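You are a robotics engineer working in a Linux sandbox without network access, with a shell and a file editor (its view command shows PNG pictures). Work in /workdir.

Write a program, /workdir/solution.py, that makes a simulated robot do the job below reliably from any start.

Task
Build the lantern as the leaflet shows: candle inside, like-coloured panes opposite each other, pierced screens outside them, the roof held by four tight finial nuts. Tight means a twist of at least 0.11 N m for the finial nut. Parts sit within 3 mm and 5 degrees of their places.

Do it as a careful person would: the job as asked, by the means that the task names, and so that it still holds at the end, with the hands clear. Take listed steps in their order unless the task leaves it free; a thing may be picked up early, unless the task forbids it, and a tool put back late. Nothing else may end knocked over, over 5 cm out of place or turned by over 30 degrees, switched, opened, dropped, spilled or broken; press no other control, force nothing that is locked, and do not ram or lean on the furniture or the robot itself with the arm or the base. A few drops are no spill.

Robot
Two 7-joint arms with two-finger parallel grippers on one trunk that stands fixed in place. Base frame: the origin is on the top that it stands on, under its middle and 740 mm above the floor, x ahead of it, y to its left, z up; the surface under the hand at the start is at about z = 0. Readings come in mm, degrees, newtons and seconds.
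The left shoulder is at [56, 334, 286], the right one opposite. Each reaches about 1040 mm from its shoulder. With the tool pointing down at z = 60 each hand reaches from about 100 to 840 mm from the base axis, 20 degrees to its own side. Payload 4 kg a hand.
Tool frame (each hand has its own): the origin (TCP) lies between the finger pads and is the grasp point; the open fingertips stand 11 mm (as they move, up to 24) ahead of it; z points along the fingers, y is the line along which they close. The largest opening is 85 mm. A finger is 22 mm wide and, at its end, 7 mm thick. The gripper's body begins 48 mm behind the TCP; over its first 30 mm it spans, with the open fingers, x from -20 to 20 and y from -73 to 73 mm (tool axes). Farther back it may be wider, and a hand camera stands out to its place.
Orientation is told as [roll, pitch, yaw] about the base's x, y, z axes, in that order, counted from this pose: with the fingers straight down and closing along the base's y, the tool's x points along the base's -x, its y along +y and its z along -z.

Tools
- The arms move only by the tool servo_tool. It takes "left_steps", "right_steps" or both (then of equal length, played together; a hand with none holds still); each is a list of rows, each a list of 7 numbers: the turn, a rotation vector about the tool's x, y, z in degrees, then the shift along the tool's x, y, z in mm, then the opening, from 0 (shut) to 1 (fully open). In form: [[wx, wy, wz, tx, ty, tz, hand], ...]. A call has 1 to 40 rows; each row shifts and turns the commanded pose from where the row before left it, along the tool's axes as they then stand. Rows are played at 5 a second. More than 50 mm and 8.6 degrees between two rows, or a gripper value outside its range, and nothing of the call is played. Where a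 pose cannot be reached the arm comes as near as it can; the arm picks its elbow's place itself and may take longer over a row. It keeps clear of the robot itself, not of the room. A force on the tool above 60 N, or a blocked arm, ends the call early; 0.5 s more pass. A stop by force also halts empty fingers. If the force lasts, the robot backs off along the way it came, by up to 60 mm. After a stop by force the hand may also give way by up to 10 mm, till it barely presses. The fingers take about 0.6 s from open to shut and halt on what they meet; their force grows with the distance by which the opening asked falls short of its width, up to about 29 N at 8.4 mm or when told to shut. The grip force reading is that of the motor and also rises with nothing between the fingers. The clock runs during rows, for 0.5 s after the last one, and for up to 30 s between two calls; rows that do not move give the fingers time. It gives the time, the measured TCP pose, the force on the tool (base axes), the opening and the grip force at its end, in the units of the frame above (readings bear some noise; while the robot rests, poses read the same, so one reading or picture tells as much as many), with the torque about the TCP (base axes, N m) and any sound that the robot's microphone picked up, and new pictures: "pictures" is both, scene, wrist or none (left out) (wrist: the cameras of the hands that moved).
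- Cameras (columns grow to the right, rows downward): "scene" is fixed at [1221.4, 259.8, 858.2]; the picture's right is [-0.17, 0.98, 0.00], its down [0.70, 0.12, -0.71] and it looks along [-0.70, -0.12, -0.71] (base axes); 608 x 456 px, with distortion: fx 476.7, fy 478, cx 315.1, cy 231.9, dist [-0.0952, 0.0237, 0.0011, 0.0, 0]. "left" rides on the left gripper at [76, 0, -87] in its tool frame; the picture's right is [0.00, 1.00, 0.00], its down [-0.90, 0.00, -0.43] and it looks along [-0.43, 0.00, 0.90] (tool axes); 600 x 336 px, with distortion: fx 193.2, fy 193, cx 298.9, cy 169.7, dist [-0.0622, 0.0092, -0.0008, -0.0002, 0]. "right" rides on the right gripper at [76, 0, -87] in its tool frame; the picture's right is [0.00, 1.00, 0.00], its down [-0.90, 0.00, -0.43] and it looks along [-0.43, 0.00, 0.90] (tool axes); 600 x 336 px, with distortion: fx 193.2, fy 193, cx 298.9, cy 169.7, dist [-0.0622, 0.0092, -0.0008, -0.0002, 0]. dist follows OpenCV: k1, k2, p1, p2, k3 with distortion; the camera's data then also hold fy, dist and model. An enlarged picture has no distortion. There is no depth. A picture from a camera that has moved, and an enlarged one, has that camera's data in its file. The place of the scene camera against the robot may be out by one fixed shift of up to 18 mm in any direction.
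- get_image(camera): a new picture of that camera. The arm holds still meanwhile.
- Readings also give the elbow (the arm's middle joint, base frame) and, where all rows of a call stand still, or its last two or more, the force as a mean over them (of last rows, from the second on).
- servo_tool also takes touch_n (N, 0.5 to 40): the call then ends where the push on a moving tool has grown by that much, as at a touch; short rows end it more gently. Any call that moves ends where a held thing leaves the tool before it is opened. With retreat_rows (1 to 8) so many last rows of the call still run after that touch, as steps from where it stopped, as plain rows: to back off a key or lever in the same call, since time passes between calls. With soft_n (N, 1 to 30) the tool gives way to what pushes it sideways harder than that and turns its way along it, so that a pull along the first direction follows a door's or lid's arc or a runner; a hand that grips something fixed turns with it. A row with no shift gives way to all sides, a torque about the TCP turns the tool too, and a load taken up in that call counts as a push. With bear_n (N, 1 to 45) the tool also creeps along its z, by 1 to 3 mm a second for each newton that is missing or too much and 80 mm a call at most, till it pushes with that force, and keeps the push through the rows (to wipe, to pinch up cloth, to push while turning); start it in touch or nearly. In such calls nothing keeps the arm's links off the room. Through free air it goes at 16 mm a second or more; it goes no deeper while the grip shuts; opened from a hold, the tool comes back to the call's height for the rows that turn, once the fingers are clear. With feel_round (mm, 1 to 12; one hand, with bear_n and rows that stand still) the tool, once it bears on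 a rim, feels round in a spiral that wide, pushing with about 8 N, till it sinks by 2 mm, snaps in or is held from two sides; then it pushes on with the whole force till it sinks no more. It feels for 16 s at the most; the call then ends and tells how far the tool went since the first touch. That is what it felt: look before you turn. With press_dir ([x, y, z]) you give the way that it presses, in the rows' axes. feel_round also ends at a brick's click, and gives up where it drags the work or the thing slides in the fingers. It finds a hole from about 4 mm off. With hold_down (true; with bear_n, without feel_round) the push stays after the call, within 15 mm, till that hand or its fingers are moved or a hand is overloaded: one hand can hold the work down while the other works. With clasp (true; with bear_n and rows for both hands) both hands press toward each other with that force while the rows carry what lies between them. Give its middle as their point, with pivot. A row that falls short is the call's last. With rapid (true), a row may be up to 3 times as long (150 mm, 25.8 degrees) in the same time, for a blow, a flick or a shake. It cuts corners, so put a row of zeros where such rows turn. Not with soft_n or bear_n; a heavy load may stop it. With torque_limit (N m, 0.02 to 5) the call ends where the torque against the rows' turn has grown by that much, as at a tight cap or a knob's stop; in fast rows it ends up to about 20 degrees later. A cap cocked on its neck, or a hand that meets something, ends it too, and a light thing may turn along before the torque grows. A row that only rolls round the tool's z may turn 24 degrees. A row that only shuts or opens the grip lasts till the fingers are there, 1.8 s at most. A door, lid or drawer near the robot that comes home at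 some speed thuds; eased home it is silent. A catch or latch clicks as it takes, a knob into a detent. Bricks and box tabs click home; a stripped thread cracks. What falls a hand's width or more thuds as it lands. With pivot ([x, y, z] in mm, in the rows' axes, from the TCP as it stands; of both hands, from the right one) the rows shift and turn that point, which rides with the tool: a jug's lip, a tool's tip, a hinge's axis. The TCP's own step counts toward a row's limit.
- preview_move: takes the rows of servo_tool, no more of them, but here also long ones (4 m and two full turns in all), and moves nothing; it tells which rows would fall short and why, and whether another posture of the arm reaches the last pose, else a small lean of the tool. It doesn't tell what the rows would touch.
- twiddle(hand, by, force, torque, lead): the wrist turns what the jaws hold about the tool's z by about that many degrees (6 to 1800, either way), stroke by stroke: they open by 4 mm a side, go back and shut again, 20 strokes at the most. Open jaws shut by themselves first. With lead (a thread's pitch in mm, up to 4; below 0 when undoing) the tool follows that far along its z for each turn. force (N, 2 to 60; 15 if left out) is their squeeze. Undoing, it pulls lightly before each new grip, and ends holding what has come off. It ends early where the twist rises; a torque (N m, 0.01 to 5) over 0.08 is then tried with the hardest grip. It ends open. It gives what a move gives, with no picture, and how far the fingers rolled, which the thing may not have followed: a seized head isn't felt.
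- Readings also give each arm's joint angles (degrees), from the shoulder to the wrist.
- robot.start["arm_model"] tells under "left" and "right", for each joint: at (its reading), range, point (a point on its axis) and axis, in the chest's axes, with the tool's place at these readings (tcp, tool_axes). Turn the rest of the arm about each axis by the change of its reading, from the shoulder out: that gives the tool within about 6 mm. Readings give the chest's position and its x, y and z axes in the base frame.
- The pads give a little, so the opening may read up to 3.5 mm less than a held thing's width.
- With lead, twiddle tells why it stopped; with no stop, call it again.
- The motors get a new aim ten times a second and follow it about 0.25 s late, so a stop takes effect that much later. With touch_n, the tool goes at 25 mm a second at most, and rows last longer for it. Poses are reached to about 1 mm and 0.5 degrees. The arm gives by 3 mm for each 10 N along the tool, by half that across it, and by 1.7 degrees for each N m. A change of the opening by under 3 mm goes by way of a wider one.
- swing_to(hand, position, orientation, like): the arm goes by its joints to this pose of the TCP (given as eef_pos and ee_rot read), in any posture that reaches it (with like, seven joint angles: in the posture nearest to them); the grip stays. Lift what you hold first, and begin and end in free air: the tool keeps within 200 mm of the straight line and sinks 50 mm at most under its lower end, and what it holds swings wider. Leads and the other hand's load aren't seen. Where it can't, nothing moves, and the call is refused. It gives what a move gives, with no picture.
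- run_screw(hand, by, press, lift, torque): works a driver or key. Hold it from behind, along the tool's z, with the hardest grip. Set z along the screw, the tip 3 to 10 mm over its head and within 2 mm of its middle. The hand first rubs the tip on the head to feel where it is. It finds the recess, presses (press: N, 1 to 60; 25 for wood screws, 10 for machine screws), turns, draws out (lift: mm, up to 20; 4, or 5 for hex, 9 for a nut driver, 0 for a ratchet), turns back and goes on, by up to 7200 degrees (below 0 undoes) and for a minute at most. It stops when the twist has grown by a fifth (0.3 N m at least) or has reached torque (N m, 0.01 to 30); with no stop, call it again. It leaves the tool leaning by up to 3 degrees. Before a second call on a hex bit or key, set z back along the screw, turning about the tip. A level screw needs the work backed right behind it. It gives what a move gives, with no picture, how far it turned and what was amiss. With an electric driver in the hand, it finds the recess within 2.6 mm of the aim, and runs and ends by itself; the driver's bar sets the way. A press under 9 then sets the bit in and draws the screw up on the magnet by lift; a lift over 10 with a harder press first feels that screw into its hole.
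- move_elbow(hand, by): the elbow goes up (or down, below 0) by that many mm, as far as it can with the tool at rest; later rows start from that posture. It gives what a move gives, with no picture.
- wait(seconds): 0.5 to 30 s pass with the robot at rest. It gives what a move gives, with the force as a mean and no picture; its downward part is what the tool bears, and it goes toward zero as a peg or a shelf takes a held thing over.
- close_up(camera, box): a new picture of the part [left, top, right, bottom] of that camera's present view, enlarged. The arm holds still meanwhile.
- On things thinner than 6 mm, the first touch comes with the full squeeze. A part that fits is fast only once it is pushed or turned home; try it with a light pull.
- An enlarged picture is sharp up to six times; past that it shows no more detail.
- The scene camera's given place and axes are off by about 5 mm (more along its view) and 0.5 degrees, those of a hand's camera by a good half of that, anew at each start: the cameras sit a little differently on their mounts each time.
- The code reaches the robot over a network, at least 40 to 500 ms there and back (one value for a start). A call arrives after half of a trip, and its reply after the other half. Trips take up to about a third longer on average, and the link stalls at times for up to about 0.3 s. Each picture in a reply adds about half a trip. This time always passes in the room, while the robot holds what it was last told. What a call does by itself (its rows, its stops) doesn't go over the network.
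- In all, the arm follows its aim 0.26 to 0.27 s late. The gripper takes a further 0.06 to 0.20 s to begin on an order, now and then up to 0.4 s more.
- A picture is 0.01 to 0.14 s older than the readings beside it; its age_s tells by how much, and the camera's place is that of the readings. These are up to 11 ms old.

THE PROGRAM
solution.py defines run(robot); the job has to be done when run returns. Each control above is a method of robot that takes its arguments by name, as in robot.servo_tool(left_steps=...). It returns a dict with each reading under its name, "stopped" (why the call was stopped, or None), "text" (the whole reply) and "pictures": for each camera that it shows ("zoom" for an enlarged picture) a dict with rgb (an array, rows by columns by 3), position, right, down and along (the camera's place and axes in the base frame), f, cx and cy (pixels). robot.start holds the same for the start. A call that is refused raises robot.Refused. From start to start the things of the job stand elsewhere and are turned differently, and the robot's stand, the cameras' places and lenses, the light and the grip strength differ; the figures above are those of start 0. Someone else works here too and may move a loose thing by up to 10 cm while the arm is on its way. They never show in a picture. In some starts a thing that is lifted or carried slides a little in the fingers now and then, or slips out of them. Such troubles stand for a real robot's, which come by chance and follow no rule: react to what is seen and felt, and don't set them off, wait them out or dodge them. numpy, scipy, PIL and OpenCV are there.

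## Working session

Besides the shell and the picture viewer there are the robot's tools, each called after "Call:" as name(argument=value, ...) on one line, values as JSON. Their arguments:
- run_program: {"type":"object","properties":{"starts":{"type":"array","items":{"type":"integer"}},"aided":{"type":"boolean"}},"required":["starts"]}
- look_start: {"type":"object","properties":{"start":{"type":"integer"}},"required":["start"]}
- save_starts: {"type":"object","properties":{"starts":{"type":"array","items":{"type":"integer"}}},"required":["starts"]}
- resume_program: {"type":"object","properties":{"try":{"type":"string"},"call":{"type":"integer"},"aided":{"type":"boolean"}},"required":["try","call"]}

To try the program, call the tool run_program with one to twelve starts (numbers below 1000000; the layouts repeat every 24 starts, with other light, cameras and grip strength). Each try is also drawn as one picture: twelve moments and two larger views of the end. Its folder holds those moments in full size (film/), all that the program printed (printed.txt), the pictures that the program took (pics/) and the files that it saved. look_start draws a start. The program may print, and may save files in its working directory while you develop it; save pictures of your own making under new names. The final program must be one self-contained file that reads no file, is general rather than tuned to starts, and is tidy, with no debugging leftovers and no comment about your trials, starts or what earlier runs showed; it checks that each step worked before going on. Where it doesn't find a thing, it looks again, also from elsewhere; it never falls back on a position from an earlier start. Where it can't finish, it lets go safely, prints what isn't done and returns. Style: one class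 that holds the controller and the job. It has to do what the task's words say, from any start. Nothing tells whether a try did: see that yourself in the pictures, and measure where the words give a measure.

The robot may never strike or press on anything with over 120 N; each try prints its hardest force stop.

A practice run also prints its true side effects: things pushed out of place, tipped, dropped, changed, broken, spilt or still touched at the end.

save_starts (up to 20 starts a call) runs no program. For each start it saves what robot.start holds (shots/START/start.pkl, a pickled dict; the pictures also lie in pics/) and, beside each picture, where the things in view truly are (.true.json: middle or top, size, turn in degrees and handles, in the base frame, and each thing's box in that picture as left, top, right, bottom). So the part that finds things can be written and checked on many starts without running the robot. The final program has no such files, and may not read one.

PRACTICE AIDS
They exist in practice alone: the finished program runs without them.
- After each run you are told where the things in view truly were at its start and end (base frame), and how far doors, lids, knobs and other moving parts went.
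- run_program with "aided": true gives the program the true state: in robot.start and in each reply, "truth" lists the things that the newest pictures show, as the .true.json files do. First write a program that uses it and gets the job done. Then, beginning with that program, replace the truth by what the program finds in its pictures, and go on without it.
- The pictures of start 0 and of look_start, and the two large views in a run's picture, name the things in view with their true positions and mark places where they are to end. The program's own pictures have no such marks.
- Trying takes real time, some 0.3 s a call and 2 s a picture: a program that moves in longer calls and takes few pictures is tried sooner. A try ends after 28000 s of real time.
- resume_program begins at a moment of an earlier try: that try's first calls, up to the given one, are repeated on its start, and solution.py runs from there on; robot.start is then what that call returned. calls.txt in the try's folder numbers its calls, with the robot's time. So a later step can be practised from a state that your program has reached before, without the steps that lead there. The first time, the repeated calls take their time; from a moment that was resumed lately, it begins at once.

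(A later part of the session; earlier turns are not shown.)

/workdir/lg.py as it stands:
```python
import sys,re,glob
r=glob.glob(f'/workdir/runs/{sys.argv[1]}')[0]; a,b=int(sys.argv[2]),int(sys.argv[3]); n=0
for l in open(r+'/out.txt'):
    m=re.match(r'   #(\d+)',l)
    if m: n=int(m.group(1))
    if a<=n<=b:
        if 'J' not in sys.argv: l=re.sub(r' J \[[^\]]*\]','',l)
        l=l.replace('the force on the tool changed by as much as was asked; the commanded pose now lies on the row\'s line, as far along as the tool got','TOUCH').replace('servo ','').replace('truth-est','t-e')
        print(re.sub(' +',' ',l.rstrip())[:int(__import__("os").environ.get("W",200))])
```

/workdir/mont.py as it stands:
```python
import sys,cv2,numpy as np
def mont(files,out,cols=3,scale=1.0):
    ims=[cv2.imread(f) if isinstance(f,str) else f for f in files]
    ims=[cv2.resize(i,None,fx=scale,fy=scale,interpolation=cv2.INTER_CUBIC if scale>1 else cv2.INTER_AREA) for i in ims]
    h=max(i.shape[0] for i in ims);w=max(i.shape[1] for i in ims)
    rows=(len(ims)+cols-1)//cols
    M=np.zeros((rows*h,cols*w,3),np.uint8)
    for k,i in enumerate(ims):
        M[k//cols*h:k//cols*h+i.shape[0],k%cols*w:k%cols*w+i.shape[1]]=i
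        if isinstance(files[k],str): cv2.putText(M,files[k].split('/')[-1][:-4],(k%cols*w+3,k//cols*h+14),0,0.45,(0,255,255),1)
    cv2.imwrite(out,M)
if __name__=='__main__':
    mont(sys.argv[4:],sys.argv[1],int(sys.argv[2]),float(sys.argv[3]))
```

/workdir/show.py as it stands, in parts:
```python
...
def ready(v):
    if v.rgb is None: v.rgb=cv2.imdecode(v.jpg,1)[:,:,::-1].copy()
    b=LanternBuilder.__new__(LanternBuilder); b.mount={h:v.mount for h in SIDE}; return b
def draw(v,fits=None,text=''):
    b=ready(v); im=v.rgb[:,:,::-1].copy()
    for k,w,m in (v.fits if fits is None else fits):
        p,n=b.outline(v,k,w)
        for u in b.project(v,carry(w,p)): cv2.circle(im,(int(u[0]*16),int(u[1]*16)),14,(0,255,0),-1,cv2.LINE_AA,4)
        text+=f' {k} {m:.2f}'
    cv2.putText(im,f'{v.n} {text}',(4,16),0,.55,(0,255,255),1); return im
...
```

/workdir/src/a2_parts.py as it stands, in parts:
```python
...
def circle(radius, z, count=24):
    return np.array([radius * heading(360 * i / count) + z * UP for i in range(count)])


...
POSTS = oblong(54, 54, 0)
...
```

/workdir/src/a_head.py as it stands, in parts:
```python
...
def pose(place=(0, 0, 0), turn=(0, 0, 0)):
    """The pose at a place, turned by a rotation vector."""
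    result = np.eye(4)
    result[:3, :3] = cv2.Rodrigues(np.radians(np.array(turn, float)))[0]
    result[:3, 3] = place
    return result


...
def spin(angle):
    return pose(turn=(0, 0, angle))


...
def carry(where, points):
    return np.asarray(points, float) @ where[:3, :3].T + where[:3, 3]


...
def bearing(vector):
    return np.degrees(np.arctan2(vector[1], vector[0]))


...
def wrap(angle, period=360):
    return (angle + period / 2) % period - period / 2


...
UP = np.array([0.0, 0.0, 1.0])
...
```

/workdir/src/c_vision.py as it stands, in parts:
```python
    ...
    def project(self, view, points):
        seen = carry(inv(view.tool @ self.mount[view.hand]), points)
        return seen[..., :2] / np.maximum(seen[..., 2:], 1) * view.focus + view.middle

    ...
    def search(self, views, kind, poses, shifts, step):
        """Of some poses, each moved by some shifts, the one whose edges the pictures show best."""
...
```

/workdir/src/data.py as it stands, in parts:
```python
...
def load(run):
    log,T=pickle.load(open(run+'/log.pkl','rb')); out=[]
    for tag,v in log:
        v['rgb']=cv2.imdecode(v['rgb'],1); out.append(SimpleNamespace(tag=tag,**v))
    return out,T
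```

```bash
cd /workdir && cat > /tmp/v1.py <<'EOF'
import sys; sys.argv=['x']; exec(open('/workdir/show.py').read().split("if __name__")[0])
ims=[]
for run,ns in (('019_start2/',(118,)),('019_start14/',(93,)),('019_start5/',(147,)),('019_start10/',(364,365)),('019_start8/',(64,)),('019_start4/',(256,)),('018_start0/',(232,223))):
    V=[SimpleNamespace(**d) for d in pickle.load(open(f'/workdir/runs/{run}log.pkl','rb'))]
    for v in V:
        if v.n in ns:
            v.jpg=v.rgb; v.rgb=None; v.load=v.load and SimpleNamespace(**v.load); v.fits=getattr(v,'fits',[]); ims.append(draw(v))
mont(ims,'/workdir/pics/m.png',3,1)
EOF
python3 /tmp/v1.py
```

```text
(no output)
```

View /workdir/pics/m.png

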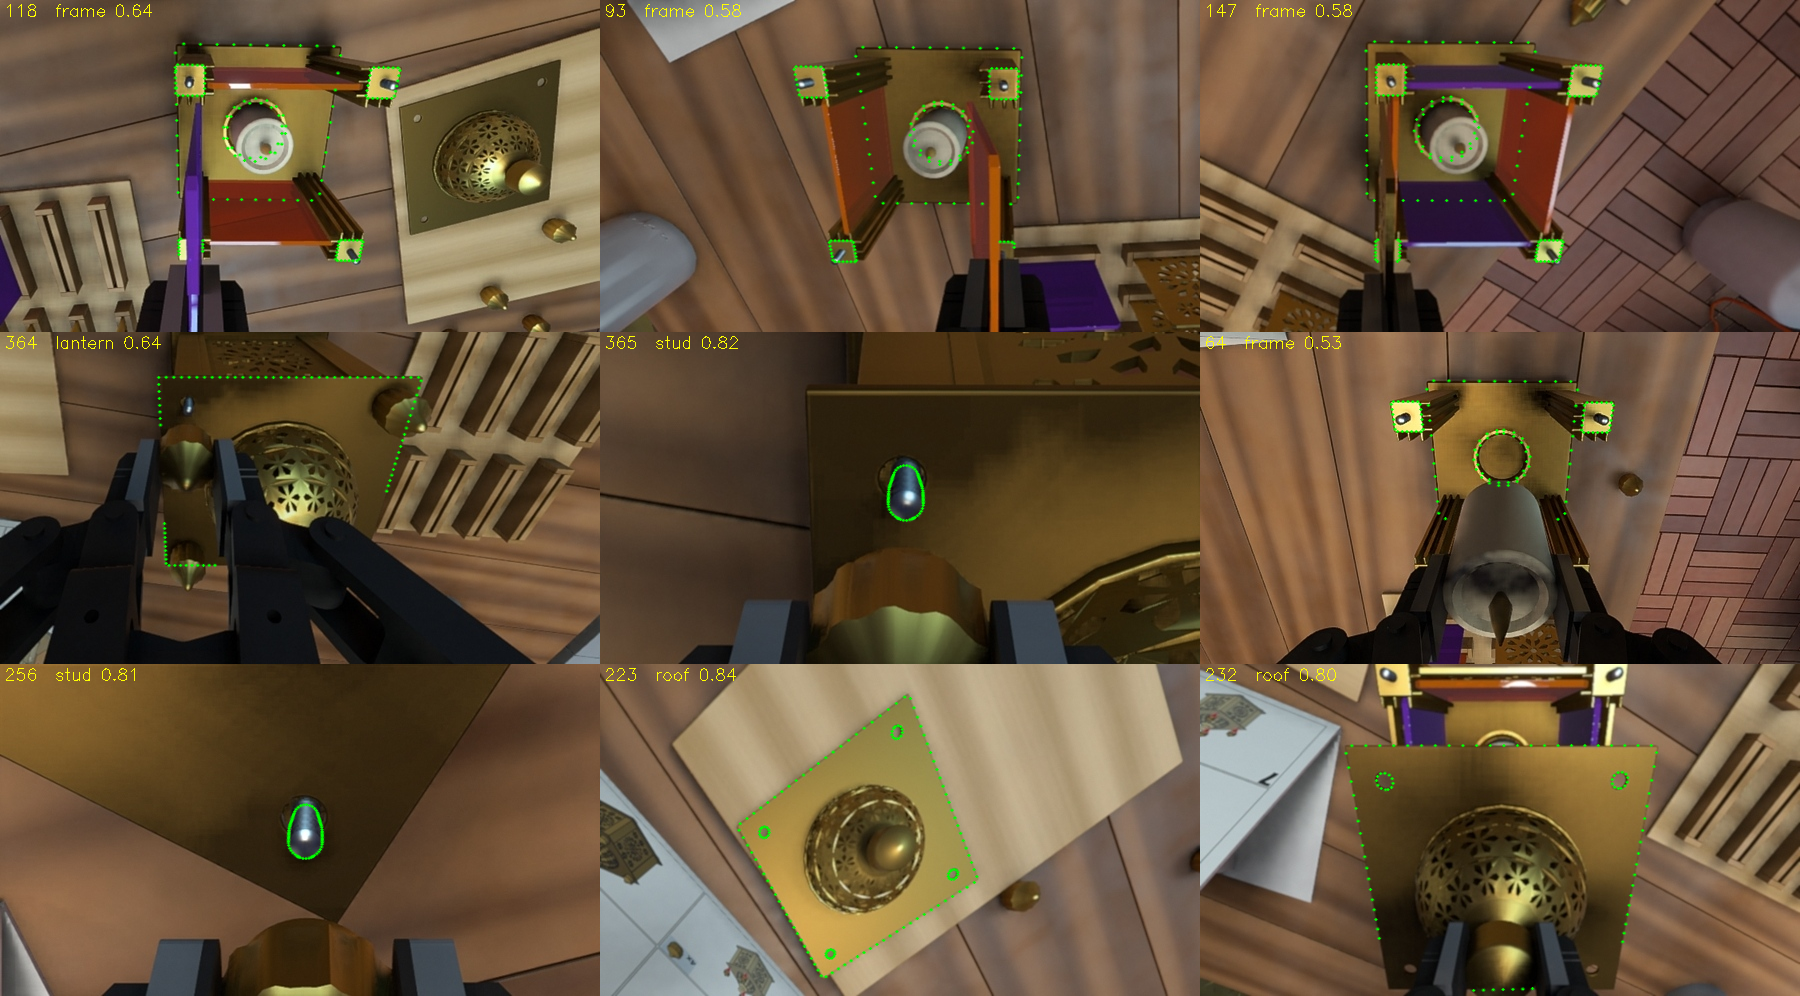

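```bash
cd /workdir && python3 lg.py 019_start11 370 420 | grep -v -e "frame" | cut -c1-150; echo; python3 lg.py 019_start5 304 345 | grep -v " #" | cut -c1-150
```

```text
 #370 1150s l [563.3, 211.1, 72.6] [-0.1, -0.2, 100.2] o 21.1 F [0.8, -0.2, 0.4]
 #371 1152s l [565.3, 211.4, 48.7] [-0.1, -0.2, 100.2] o 21.1 F [0.7, -0.2, -0.2]
 #372 1155s l [565.2, 211.4, 35.4] [-0.1, -0.2, 100.2] o 21.1 F [0.0, 0.1, 1.1] stopped in row 13 (left hand): TOUCH
 lower 0.9
 #373 1156s l [565.3, 211.3, 35.4] [-0.1, -0.2, 100.2] o 35.3 F [0.2, 0.8, 0.4]
 #374 1159s l [563.4, 211.8, 94.9] [-0.1, -0.2, 100.2] o 35.3 F [0.4, 0.7, 0.5]
 #375 1162s l [432.9, 143.9, 298.0] [0.0, 0.2, 153.6] o 85.4 F [-0.6, 0.1, -0.1]
 #377 1165s l [477.7, 325.0, 300.3] [-0.1, -0.1, 179.4] o 85.4 F [0.1, 0.1, 0.2]
 inspect left nut True [563.2 222.6 18.9] y-80.3 t88.0
 nut t-e [ 0.3 0.2 -0.5] yaw 0.3 tilt 89 88.0
 match #376 nut 0.84 [563.2 222.6 18.9] y-80.3 t88.0
 match #378 nut 0.84 [563.2 222.6 18.9] y-80.3 t88.0
 choose nut None 0.0s
STEP restage [] # 378 cpu 87
 choose nut ('take tw-30 lean28 hold', '[17.3 0. 22. ] y180.0 t120.0', 'put [618.9 -20.5 1.7] y80.0 t10.0 tw-118 lean50') 6.1s
 #379 1177s l [569.0, 172.2, 88.2] [-0.2, -28.0, 99.9] o 35.8 F [-0.6, 0.6, 0.4]
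 match #380 nut 0.75 [564. 222.1 18.9] y97.7 t88.0
 confirm nut True [0.1 0. 0. ]
 nut t-e [ 0.2 0.2 -0.5] yaw 0.3 tilt 89 88.0
 #381 1179s l [569.7, 176.4, 82.1] [-0.1, -28.0, 99.9] o 35.8 F [-0.3, 0.4, 0.1]
 #382 1182s l [567.1, 201.1, 37.9] [-0.1, -28.0, 99.9] o 35.8 F [-0.2, -0.2, 0.0]
 #383 1184s l [567.1, 201.0, 38.0] [-0.1, -28.0, 99.9] o 21.2 F [-1.0, -0.4, -0.3]
 #384 1186s l [568.6, 199.8, 67.1] [-0.2, -28.0, 99.9] o 21.2 F [0.7, -0.3, -0.8]
 #385 1191s l [619.4, -7.4, 66.6] [0.2, 50.0, 80.0] o 21.2 F [0.6, 0.6, -0.3]
 #386 1194s l [621.2, -7.0, 41.0] [0.2, 50.0, 80.0] o 21.2 F [-0.2, -0.3, 0.0]
 #387 1197s l [621.4, -7.2, 27.3] [0.1, 50.1, 80.5] o 21.2 F [0.4, 0.0, 0.8] stopped in row 12 (left hand): TOUCH
 lower 0.2
 #388 1198s l [621.0, -6.4, 27.1] [0.1, 50.1, 80.5] o 35.4 F [-0.4, 0.3, 0.6]
 #389 1200s l [628.1, 39.2, 68.7] [0.0, 50.0, 80.4] o 35.4 F [-0.6, 0.3, 0.0]
nut 3: the nut can't be taken where it is
STEP set_nut [] # 389 cpu 94
 #390 1205s l [471.7, -44.8, 296.6] [-0.2, -0.2, 137.8] o 85.2 F [0.2, -1.3, -0.2]
 #392 1208s l [575.3, 116.7, 299.2] [0.2, -0.1, 157.5] o 85.2 F [-0.4, 0.0, -0.1]
 inspect left nut True [617.1 -23.4 0.4] y0.0 t0.0
 nut t-e [ 0.9 0.4 -0.4] yaw 5.0 tilt 0 0.0
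 match #391 nut 0.91 [617.1 -23.4 0.4] y0.0 t0.0
 match #393 nut 0.91 [617.1 -23.4 0.4] y0.0 t0.0
 choose nut None 0.1s
STEP restage [] # 393 cpu 97
 choose nut ('take tw80 lean8 hold', '[-2.4 0. 28.8] y180.0 t172.0', 'put [565. 208.3 8. ] y80.0 t0.0 tw-55 lean8') 8.2s
 #394 1222s l [624.2, -16.3, 86.9] [0.0, -7.9, -135.0] o 35.7 F [-0.2, 0.3, 0.2]
 match #395 nut 0.90 [617.5 -23.6 0.4] y-135.0 t0.0
 confirm nut True [ 0.1 -0. -0.2]
 nut t-e [ 0.9 0.5 -0.2] yaw 5.0 tilt 0 0.0
 #396 1224s l [624.0, -16.6, 78.9] [0.0, -7.9, -135.0] o 35.7 F [0.1, -0.2, -0.5]
 #397 1227s l [618.3, -21.7, 28.3] [0.0, -7.9, -135.0] o 35.7 F [-0.2, -0.5, -0.2]
 #398 1229s l [618.3, -21.5, 29.5] [0.0, -7.9, -135.0] o 21.8 F [0.8, 0.0, 0.3]
 #399 1231s l [618.7, -21.2, 59.1] [0.0, -7.9, -135.0] o 21.8 F [-0.2, 0.0, -0.5]
 #400 1238s l [564.2, 207.6, 77.0] [0.2, -8.1, 80.0] o 21.8 F [-0.2, 0.8, -0.2]
 #401 1240s l [564.4, 206.1, 50.2] [0.2, -8.1, 79.8] o 21.8 F [-0.9, 0.2, -1.0]
 #402 1243s l [564.1, 205.9, 37.3] [0.2, -8.1, 79.8] o 21.8 F [-0.3, 1.0, 0.4] stopped in row 13 (left hand): TOUCH
 lower 0.0
 #403 1244s l [564.1, 205.9, 37.2] [0.2, -8.1, 79.8] o 35.3 F [-0.1, 0.5, -0.2]
 #404 1247s l [563.6, 197.5, 97.5] [0.2, -8.1, 79.8] o 35.3 F [0.1, -0.3, -0.2]
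 #405 1251s l [431.7, 143.7, 298.4] [-0.3, -0.2, 153.2] o 84.8 F [-0.4, -0.1, -0.1]
 #407 1253s l [474.8, 324.9, 298.4] [-0.2, -0.2, 179.3] o 84.8 F [-0.2, -0.7, -0.5]
 inspect left nut True [564.4 207.8 7.2] y0.0 t0.0
 nut t-e [0.6 0.2 0.8] yaw -5.0 tilt 0 0.0
 match #406 nut 0.75 [564.4 207.8 7.2] y0.0 t0.0
 match #408 nut 0.75 [564.4 207.8 7.2] y0.0 t0.0
 choose nut ('take tw-55 lean0 hold', '[-0. 0. 27.] y180.0 t180.0', False) 0.1s
 #409 1260s l [565.3, 208.6, 92.1] [0.2, -0.2, 90.0] o 35.0 F [0.8, 0.0, -0.4]
 match #410 nut 0.75 [564.4 208.3 7.2] y90.0 t0.0
 confirm nut True [0. 0.1 0.7]
 nut t-e [0.6 0.2 0.1] yaw -5.0 tilt 0 0.0
 #411 1261s l [564.9, 208.2, 84.9] [0.1, -0.2, 90.0] o 35.0 F [-0.2, 0.7, -0.3]
 #412 1265s l [564.3, 209.0, 34.3] [0.1, -0.2, 90.0] o 35.0 F [0.0, -1.0, 0.8]
 #413 1266s l [564.2, 209.0, 34.3] [0.1, -0.2, 90.0] o 21.3 F [0.7, 0.4, 0.2]
 #414 1268s l [562.2, 208.2, 65.5] [0.2, -0.2, 90.0] o 21.3 F [0.0, 0.4, -0.5]
 #415 1272s l [399.1, 16.8, 228.4] [0.2, -0.1, 123.4] o 21.3 F [0.8, 0.2, -0.3]
 HELD nut t-e [-0. -0.4 0. ] yaw -5.4 tilt 0 0.2
 match #416 lantern 0.89 [476.5 1.1 0. ] y33.4 t0.0
 confirm lantern True [ 0.2 -0.9 0. ]
 HELD nut t-e [-0. -0.4 0. ] yaw -5.4 tilt 0 0.2
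 match #417 stud 0.94 [402. 17.1 149. ] y123.4 t0.0
 confirm stud True [0.3 0.6 0. ]
 #418 1274s l [401.8, 18.0, 196.1] [0.2, -0.1, 123.3] o 21.3 F [-0.7, -0.1, -0.9]
 #419 1278s l [401.7, 17.6, 180.2] [-0.1, -0.5, 123.4] o 21.3 F [0.4, -0.1, -0.5] stopped in row 14 (left hand): TOUCH
 lower -0.7
 #420 1340s twidd l [402.5, 16.2, 178.3] [0.5, -0.4, -76.7] o 31.6 F [1.2, -0.6, 1.2] fingers rolled: 920.0 | strokes: 6

 inspect left nut True [ 152.5 -143.2 8.5] y-40.2 t88.0
 nut t-e [217. 268.9 155. ] yaw 3.2 tilt 0 88.0
 choose nut None 0.0s
 choose nut ('take tw34 lean32 hold', '[16.6 0. 23.2] y180.0 t124.0', 'put [621. 177.8 9.4] y80.0 t10.0 tw-122 lean46') 7.5s
nut 2: the left arm could not get to [ 194. -178. 77.]
 inspect left nut False [ 152.5 -143.2 8.5] y139.8 t88.0
 nut t-e [217. 268.9 155. ] yaw 3.2 tilt 0 88.0
nut 2: the left arm could not get to [-25. 48. 298.]
Not done: nut 2, nut 3, nut 4
```

```bash
cd /workdir && cat > /tmp/s1.py <<'EOF'
import sys; sys.argv=['x']; exec(open('/workdir/show.py').read().split("if __name__")[0])
import re
for run in ('019_start1/','019_start10/','019_start11/','019_start13/','019_start17/','019_start4/','019_start5/'):
    L=pickle.load(open(f'/workdir/runs/{run}log.pkl','rb')); print(run)
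    out=open(f'/workdir/runs/{run}out.txt').read().split('\n')
    for i,d in enumerate(L):
        for k,w,m in d.get('fits',[]):
            if k=='stud':
                lw=L[i-1]['fits'][-1][1]; post=min(POSTS,key=lambda p:norm(carry(lw,p)[:2]-w[:2,3]))
                T=[t for t in d['truth']+L[i-1]['truth'] if 'frame' in t['name']]
                t=T[0]; y=bearing(lw[:,0]); F=pose(np.array(t['centre'])*(1-UP))@spin(y+wrap(t['yaw']-y,90))
                tr=carry(F,post); R=d['tool'][:3,:3]
                j=[n for n,l in enumerate(out) if f"match #{d['n']} stud" in l][0]
                low=[l for l in out[j:j+7] if 'lower' in l][0]; pos=re.search(r'\[([^\]]*)\]',[l for l in out[j:j+7] if '#' in l and 'servo' in l][-1]).group(1)
                nut=np.array(pos.split(','),float)+(carry(d['tool']@inv(d['load']['hold']),(0,0,0))-d['tool'][:3,3])
                print('  ',d['n'],f'{m:.2f} stud-true',((w[:3,3]-tr)@R)[:2],'lantern-true',((carry(lw,post)-tr)@R)[:2],'exec',((nut-w[:3,3])@R)[:2],low)
EOF
python3 /tmp/s1.py
```

```text
019_start1/
   248 0.83 stud-true [-1.72  1.12] lantern-true [0.58 0.42] exec [ 1.16 -0.18]   lower -0.2
   268 0.83 stud-true [-1.36  0.66] lantern-true [-0.03  0.42] exec [0.76 0.48]   lower 5.4
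   274 0.86 stud-true [-1.26  0.86] lantern-true [-0.34  0.46] exec [-2.45  1.1 ]   lower 7.0
   280 0.85 stud-true [-1.45  0.73] lantern-true [-0.15  0.4 ] exec [ 1.11 -0.28]   lower 1.1
   345 0.84 stud-true [-1.58  0.05] lantern-true [ 0.42 -0.92] exec [ 0.7  -0.13]   lower -0.5
   380 0.85 stud-true [-1.47  0.02] lantern-true [0.54 0.5 ] exec [ 1.13 -0.89]   lower -0.1
019_start10/
   263 0.85 stud-true [-2.02 -0.1 ] lantern-true [-0.78 -0.53] exec [ 0.   -0.28]   lower 5.5
   269 0.87 stud-true [-0.85 -0.43] lantern-true [-0.63 -0.65] exec [ 0.94 -1.3 ]   lower 5.5
   275 0.85 stud-true [-0.81 -0.32] lantern-true [-0.54 -0.69] exec [0.05 0.1 ]   lower -0.9
   295 0.86 stud-true [-0.86  0.32] lantern-true [-0.4  -0.55] exec [ 0.87 -0.26]   lower -0.3
   330 0.86 stud-true [-0.72  1.58] lantern-true [-0.11 -0.11] exec [ 0.28 -0.05]   lower 1.4
   365 0.82 stud-true [-1.21  0.62] lantern-true [-0.73 -0.64] exec [ 0.56 -0.89]   lower 6.7
   371 0.85 stud-true [-0.69  0.52] lantern-true [-0.24 -0.77] exec [-0.06 -0.96]   lower 6.7
   377 0.77 stud-true [0.06 0.42] lantern-true [-1.13 -0.16] exec [-0.15 -0.54]   lower 13.3
   398 0.82 stud-true [-1.92  0.4 ] lantern-true [-0.96  0.39] exec [ 0.51 -0.51]   lower -0.7
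019_start11/
   263 0.93 stud-true [-1.98 -0.18] lantern-true [-1.21  1.49] exec [ 1.24 -0.2 ]   lower 5.9
   269 0.92 stud-true [-1.93  0.04] lantern-true [-1.04  1.17] exec [3.67 1.16]   lower 6.0
   275 0.93 stud-true [-1.93  0.14] lantern-true [-1.17  1.49] exec [1.39 0.42]   lower 6.1
   296 0.94 stud-true [-0.95 -0.13] lantern-true [-1.12  1.15] exec [-1.14  0.42]   lower 5.5
   302 0.93 stud-true [-1.13 -0.14] lantern-true [-1.22  1.21] exec [ 0.45 -0.19]   lower -0.5
   322 0.94 stud-true [1.07 0.24] lantern-true [-1.51  0.58] exec [ 0.78 -0.05]   lower -0.7
   417 0.94 stud-true [-1.19  1.45] lantern-true [-0.58  1.55] exec [0.66 0.12]   lower -0.7
   452 0.94 stud-true [-1.18 -0.31] lantern-true [-1.62  0.07] exec [ 0.25 -0.23]   lower -0.5
019_start13/
   249 0.88 stud-true [-1.58 -0.18] lantern-true [-0.54  1.78] exec [-0.76  0.76]   lower 6.3
   255 0.88 stud-true [-0.94  0.31] lantern-true [-0.39  1.44] exec [ 0.65 -0.1 ]   lower 0.1
   275 0.89 stud-true [-0.63  0.7 ] lantern-true [-0.37  3.  ] exec [ 0.96 -0.59]   lower 0.7
   295 0.88 stud-true [-0.39  0.69] lantern-true [0.75 0.74] exec [ 0.4 -0.3]   lower -1.1
   345 0.88 stud-true [-0.52 -0.24] lantern-true [-1.14  0.56] exec [ 1.09 -0.26]   lower 0.1
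019_start17/
   249 0.82 stud-true [-0.16 -0.11] lantern-true [-0.01  0.12] exec [ 0.51 -0.04]   lower -0.8
   288 0.88 stud-true [-0.25  0.56] lantern-true [0.25 1.83] exec [ 0.89 -0.54]   lower -0.3
   308 0.81 stud-true [-1.49  0.99] lantern-true [0.04 1.35] exec [0.86 0.06]   lower -0.8
   343 0.88 stud-true [-2.14  0.22] lantern-true [-1.47  1.45] exec [-0.31  0.14]   lower 5.8
   349 0.88 stud-true [-1.18  0.2 ] lantern-true [-1.11  1.04] exec [ 0.93 -0.11]   lower -0.6
019_start4/
   256 0.81 stud-true [-1.11 -0.96] lantern-true [-0.27 -1.08] exec [1.48 0.13]   lower 7.4
   262 0.85 stud-true [-1.03 -0.35] lantern-true [-0.12 -0.66] exec [ 2.94 -0.61]   lower 7.4
   268 0.83 stud-true [-1.23 -0.63] lantern-true [-0.   -0.83] exec [-0.06  0.09]   lower 7.2
   289 0.83 stud-true [-1.47 -0.05] lantern-true [-0.54 -0.7 ] exec [-0.7   0.78]   lower 6.6
   295 0.85 stud-true [-0.72 -0.82] lantern-true [-0.21 -0.9 ] exec [ 1.33 -0.23]   lower 8.1
   301 0.85 stud-true [-0.72 -0.3 ] lantern-true [-0.11 -0.9 ] exec [ 0.29 -0.02]   lower 7.8
   322 0.83 stud-true [-1.5  -0.42] lantern-true [-0.31 -1.13] exec [ 0.77 -0.63]   lower 5.9
   328 0.83 stud-true [-0.82  0.09] lantern-true [-0.27 -1.04] exec [ 2.13 -0.34]   lower 5.6
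   334 0.85 stud-true [-0.29 -0.56] lantern-true [ 0.03 -0.96] exec [-0.06  0.02]   lower 5.9
019_start5/
   279 0.81 stud-true [-0.26  0.46] lantern-true [-0.01  0.58] exec [ 0.12 -0.1 ]   lower -0.6
```

```bash
cd /workdir && cat > /tmp/v2.py <<'EOF'
import sys; sys.argv=['x']; exec(open('/workdir/show.py').read().split("if __name__")[0])
ims=[]
for run in ('019_start1/','019_start13/'):
    V=[SimpleNamespace(**d) for d in pickle.load(open(f'/workdir/runs/{run}log.pkl','rb'))]
    for v in [v for v in V if any(k=='roof' for k,_,_ in getattr(v,'fits',[]))][:3]:
        v.jpg=v.rgb; v.rgb=None; b=ready(v); w=v.fits[-1][1]; S=3
        im=cv2.resize(v.rgb[:,:,::-1],None,fx=S,fy=S,interpolation=cv2.INTER_CUBIC)
        for r,z,c in ((13,66,(0,255,0)),(13,50,(0,0,255)),(0.3,80,(0,255,255)),(13,42,(255,0,0)),(43,3,(255,0,255))):
            for u in (b.project(v,carry(w,circle(r,z,36)))+.5)*S-.5: cv2.circle(im,(int(u[0]),int(u[1])),1,c,-1)
        u=(b.project(v,carry(w,(0,0,42)))*S).astype(int); 
        im=cv2.copyMakeBorder(im,300,300,300,300,0)[u[1]:u[1]+600,u[0]:u[0]+600]; ims.append(im)
mont(ims,'/workdir/pics/m.png',3,1)
EOF
python3 /tmp/v2.py; grep -h "match.* nut" runs/019_*/out.txt | awk '{print $4}' | sort -n | head -20 | tr '\n' ' '; grep -A3 "inspect left nut True \[ 152" runs/019_start5/out.txt
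```

```text
0.00 0.24 0.42 0.44 0.46 0.55 0.57 0.57 0.62 0.64 0.64 0.66 0.66 0.66 0.66 0.66 0.67 0.68 0.68 0.68   inspect left nut True [ 152.5 -143.2    8.5] y-40.2 t88.0
      nut truth-est [217.  268.9 155. ] yaw 3.2 tilt 0 88.0
     match #329 nut 0.57 [ 152.5 -143.2    8.5] y-40.2 t88.0
     match #331 nut 0.24 [ 152.5 -143.2    8.5] y-40.2 t88.0
```

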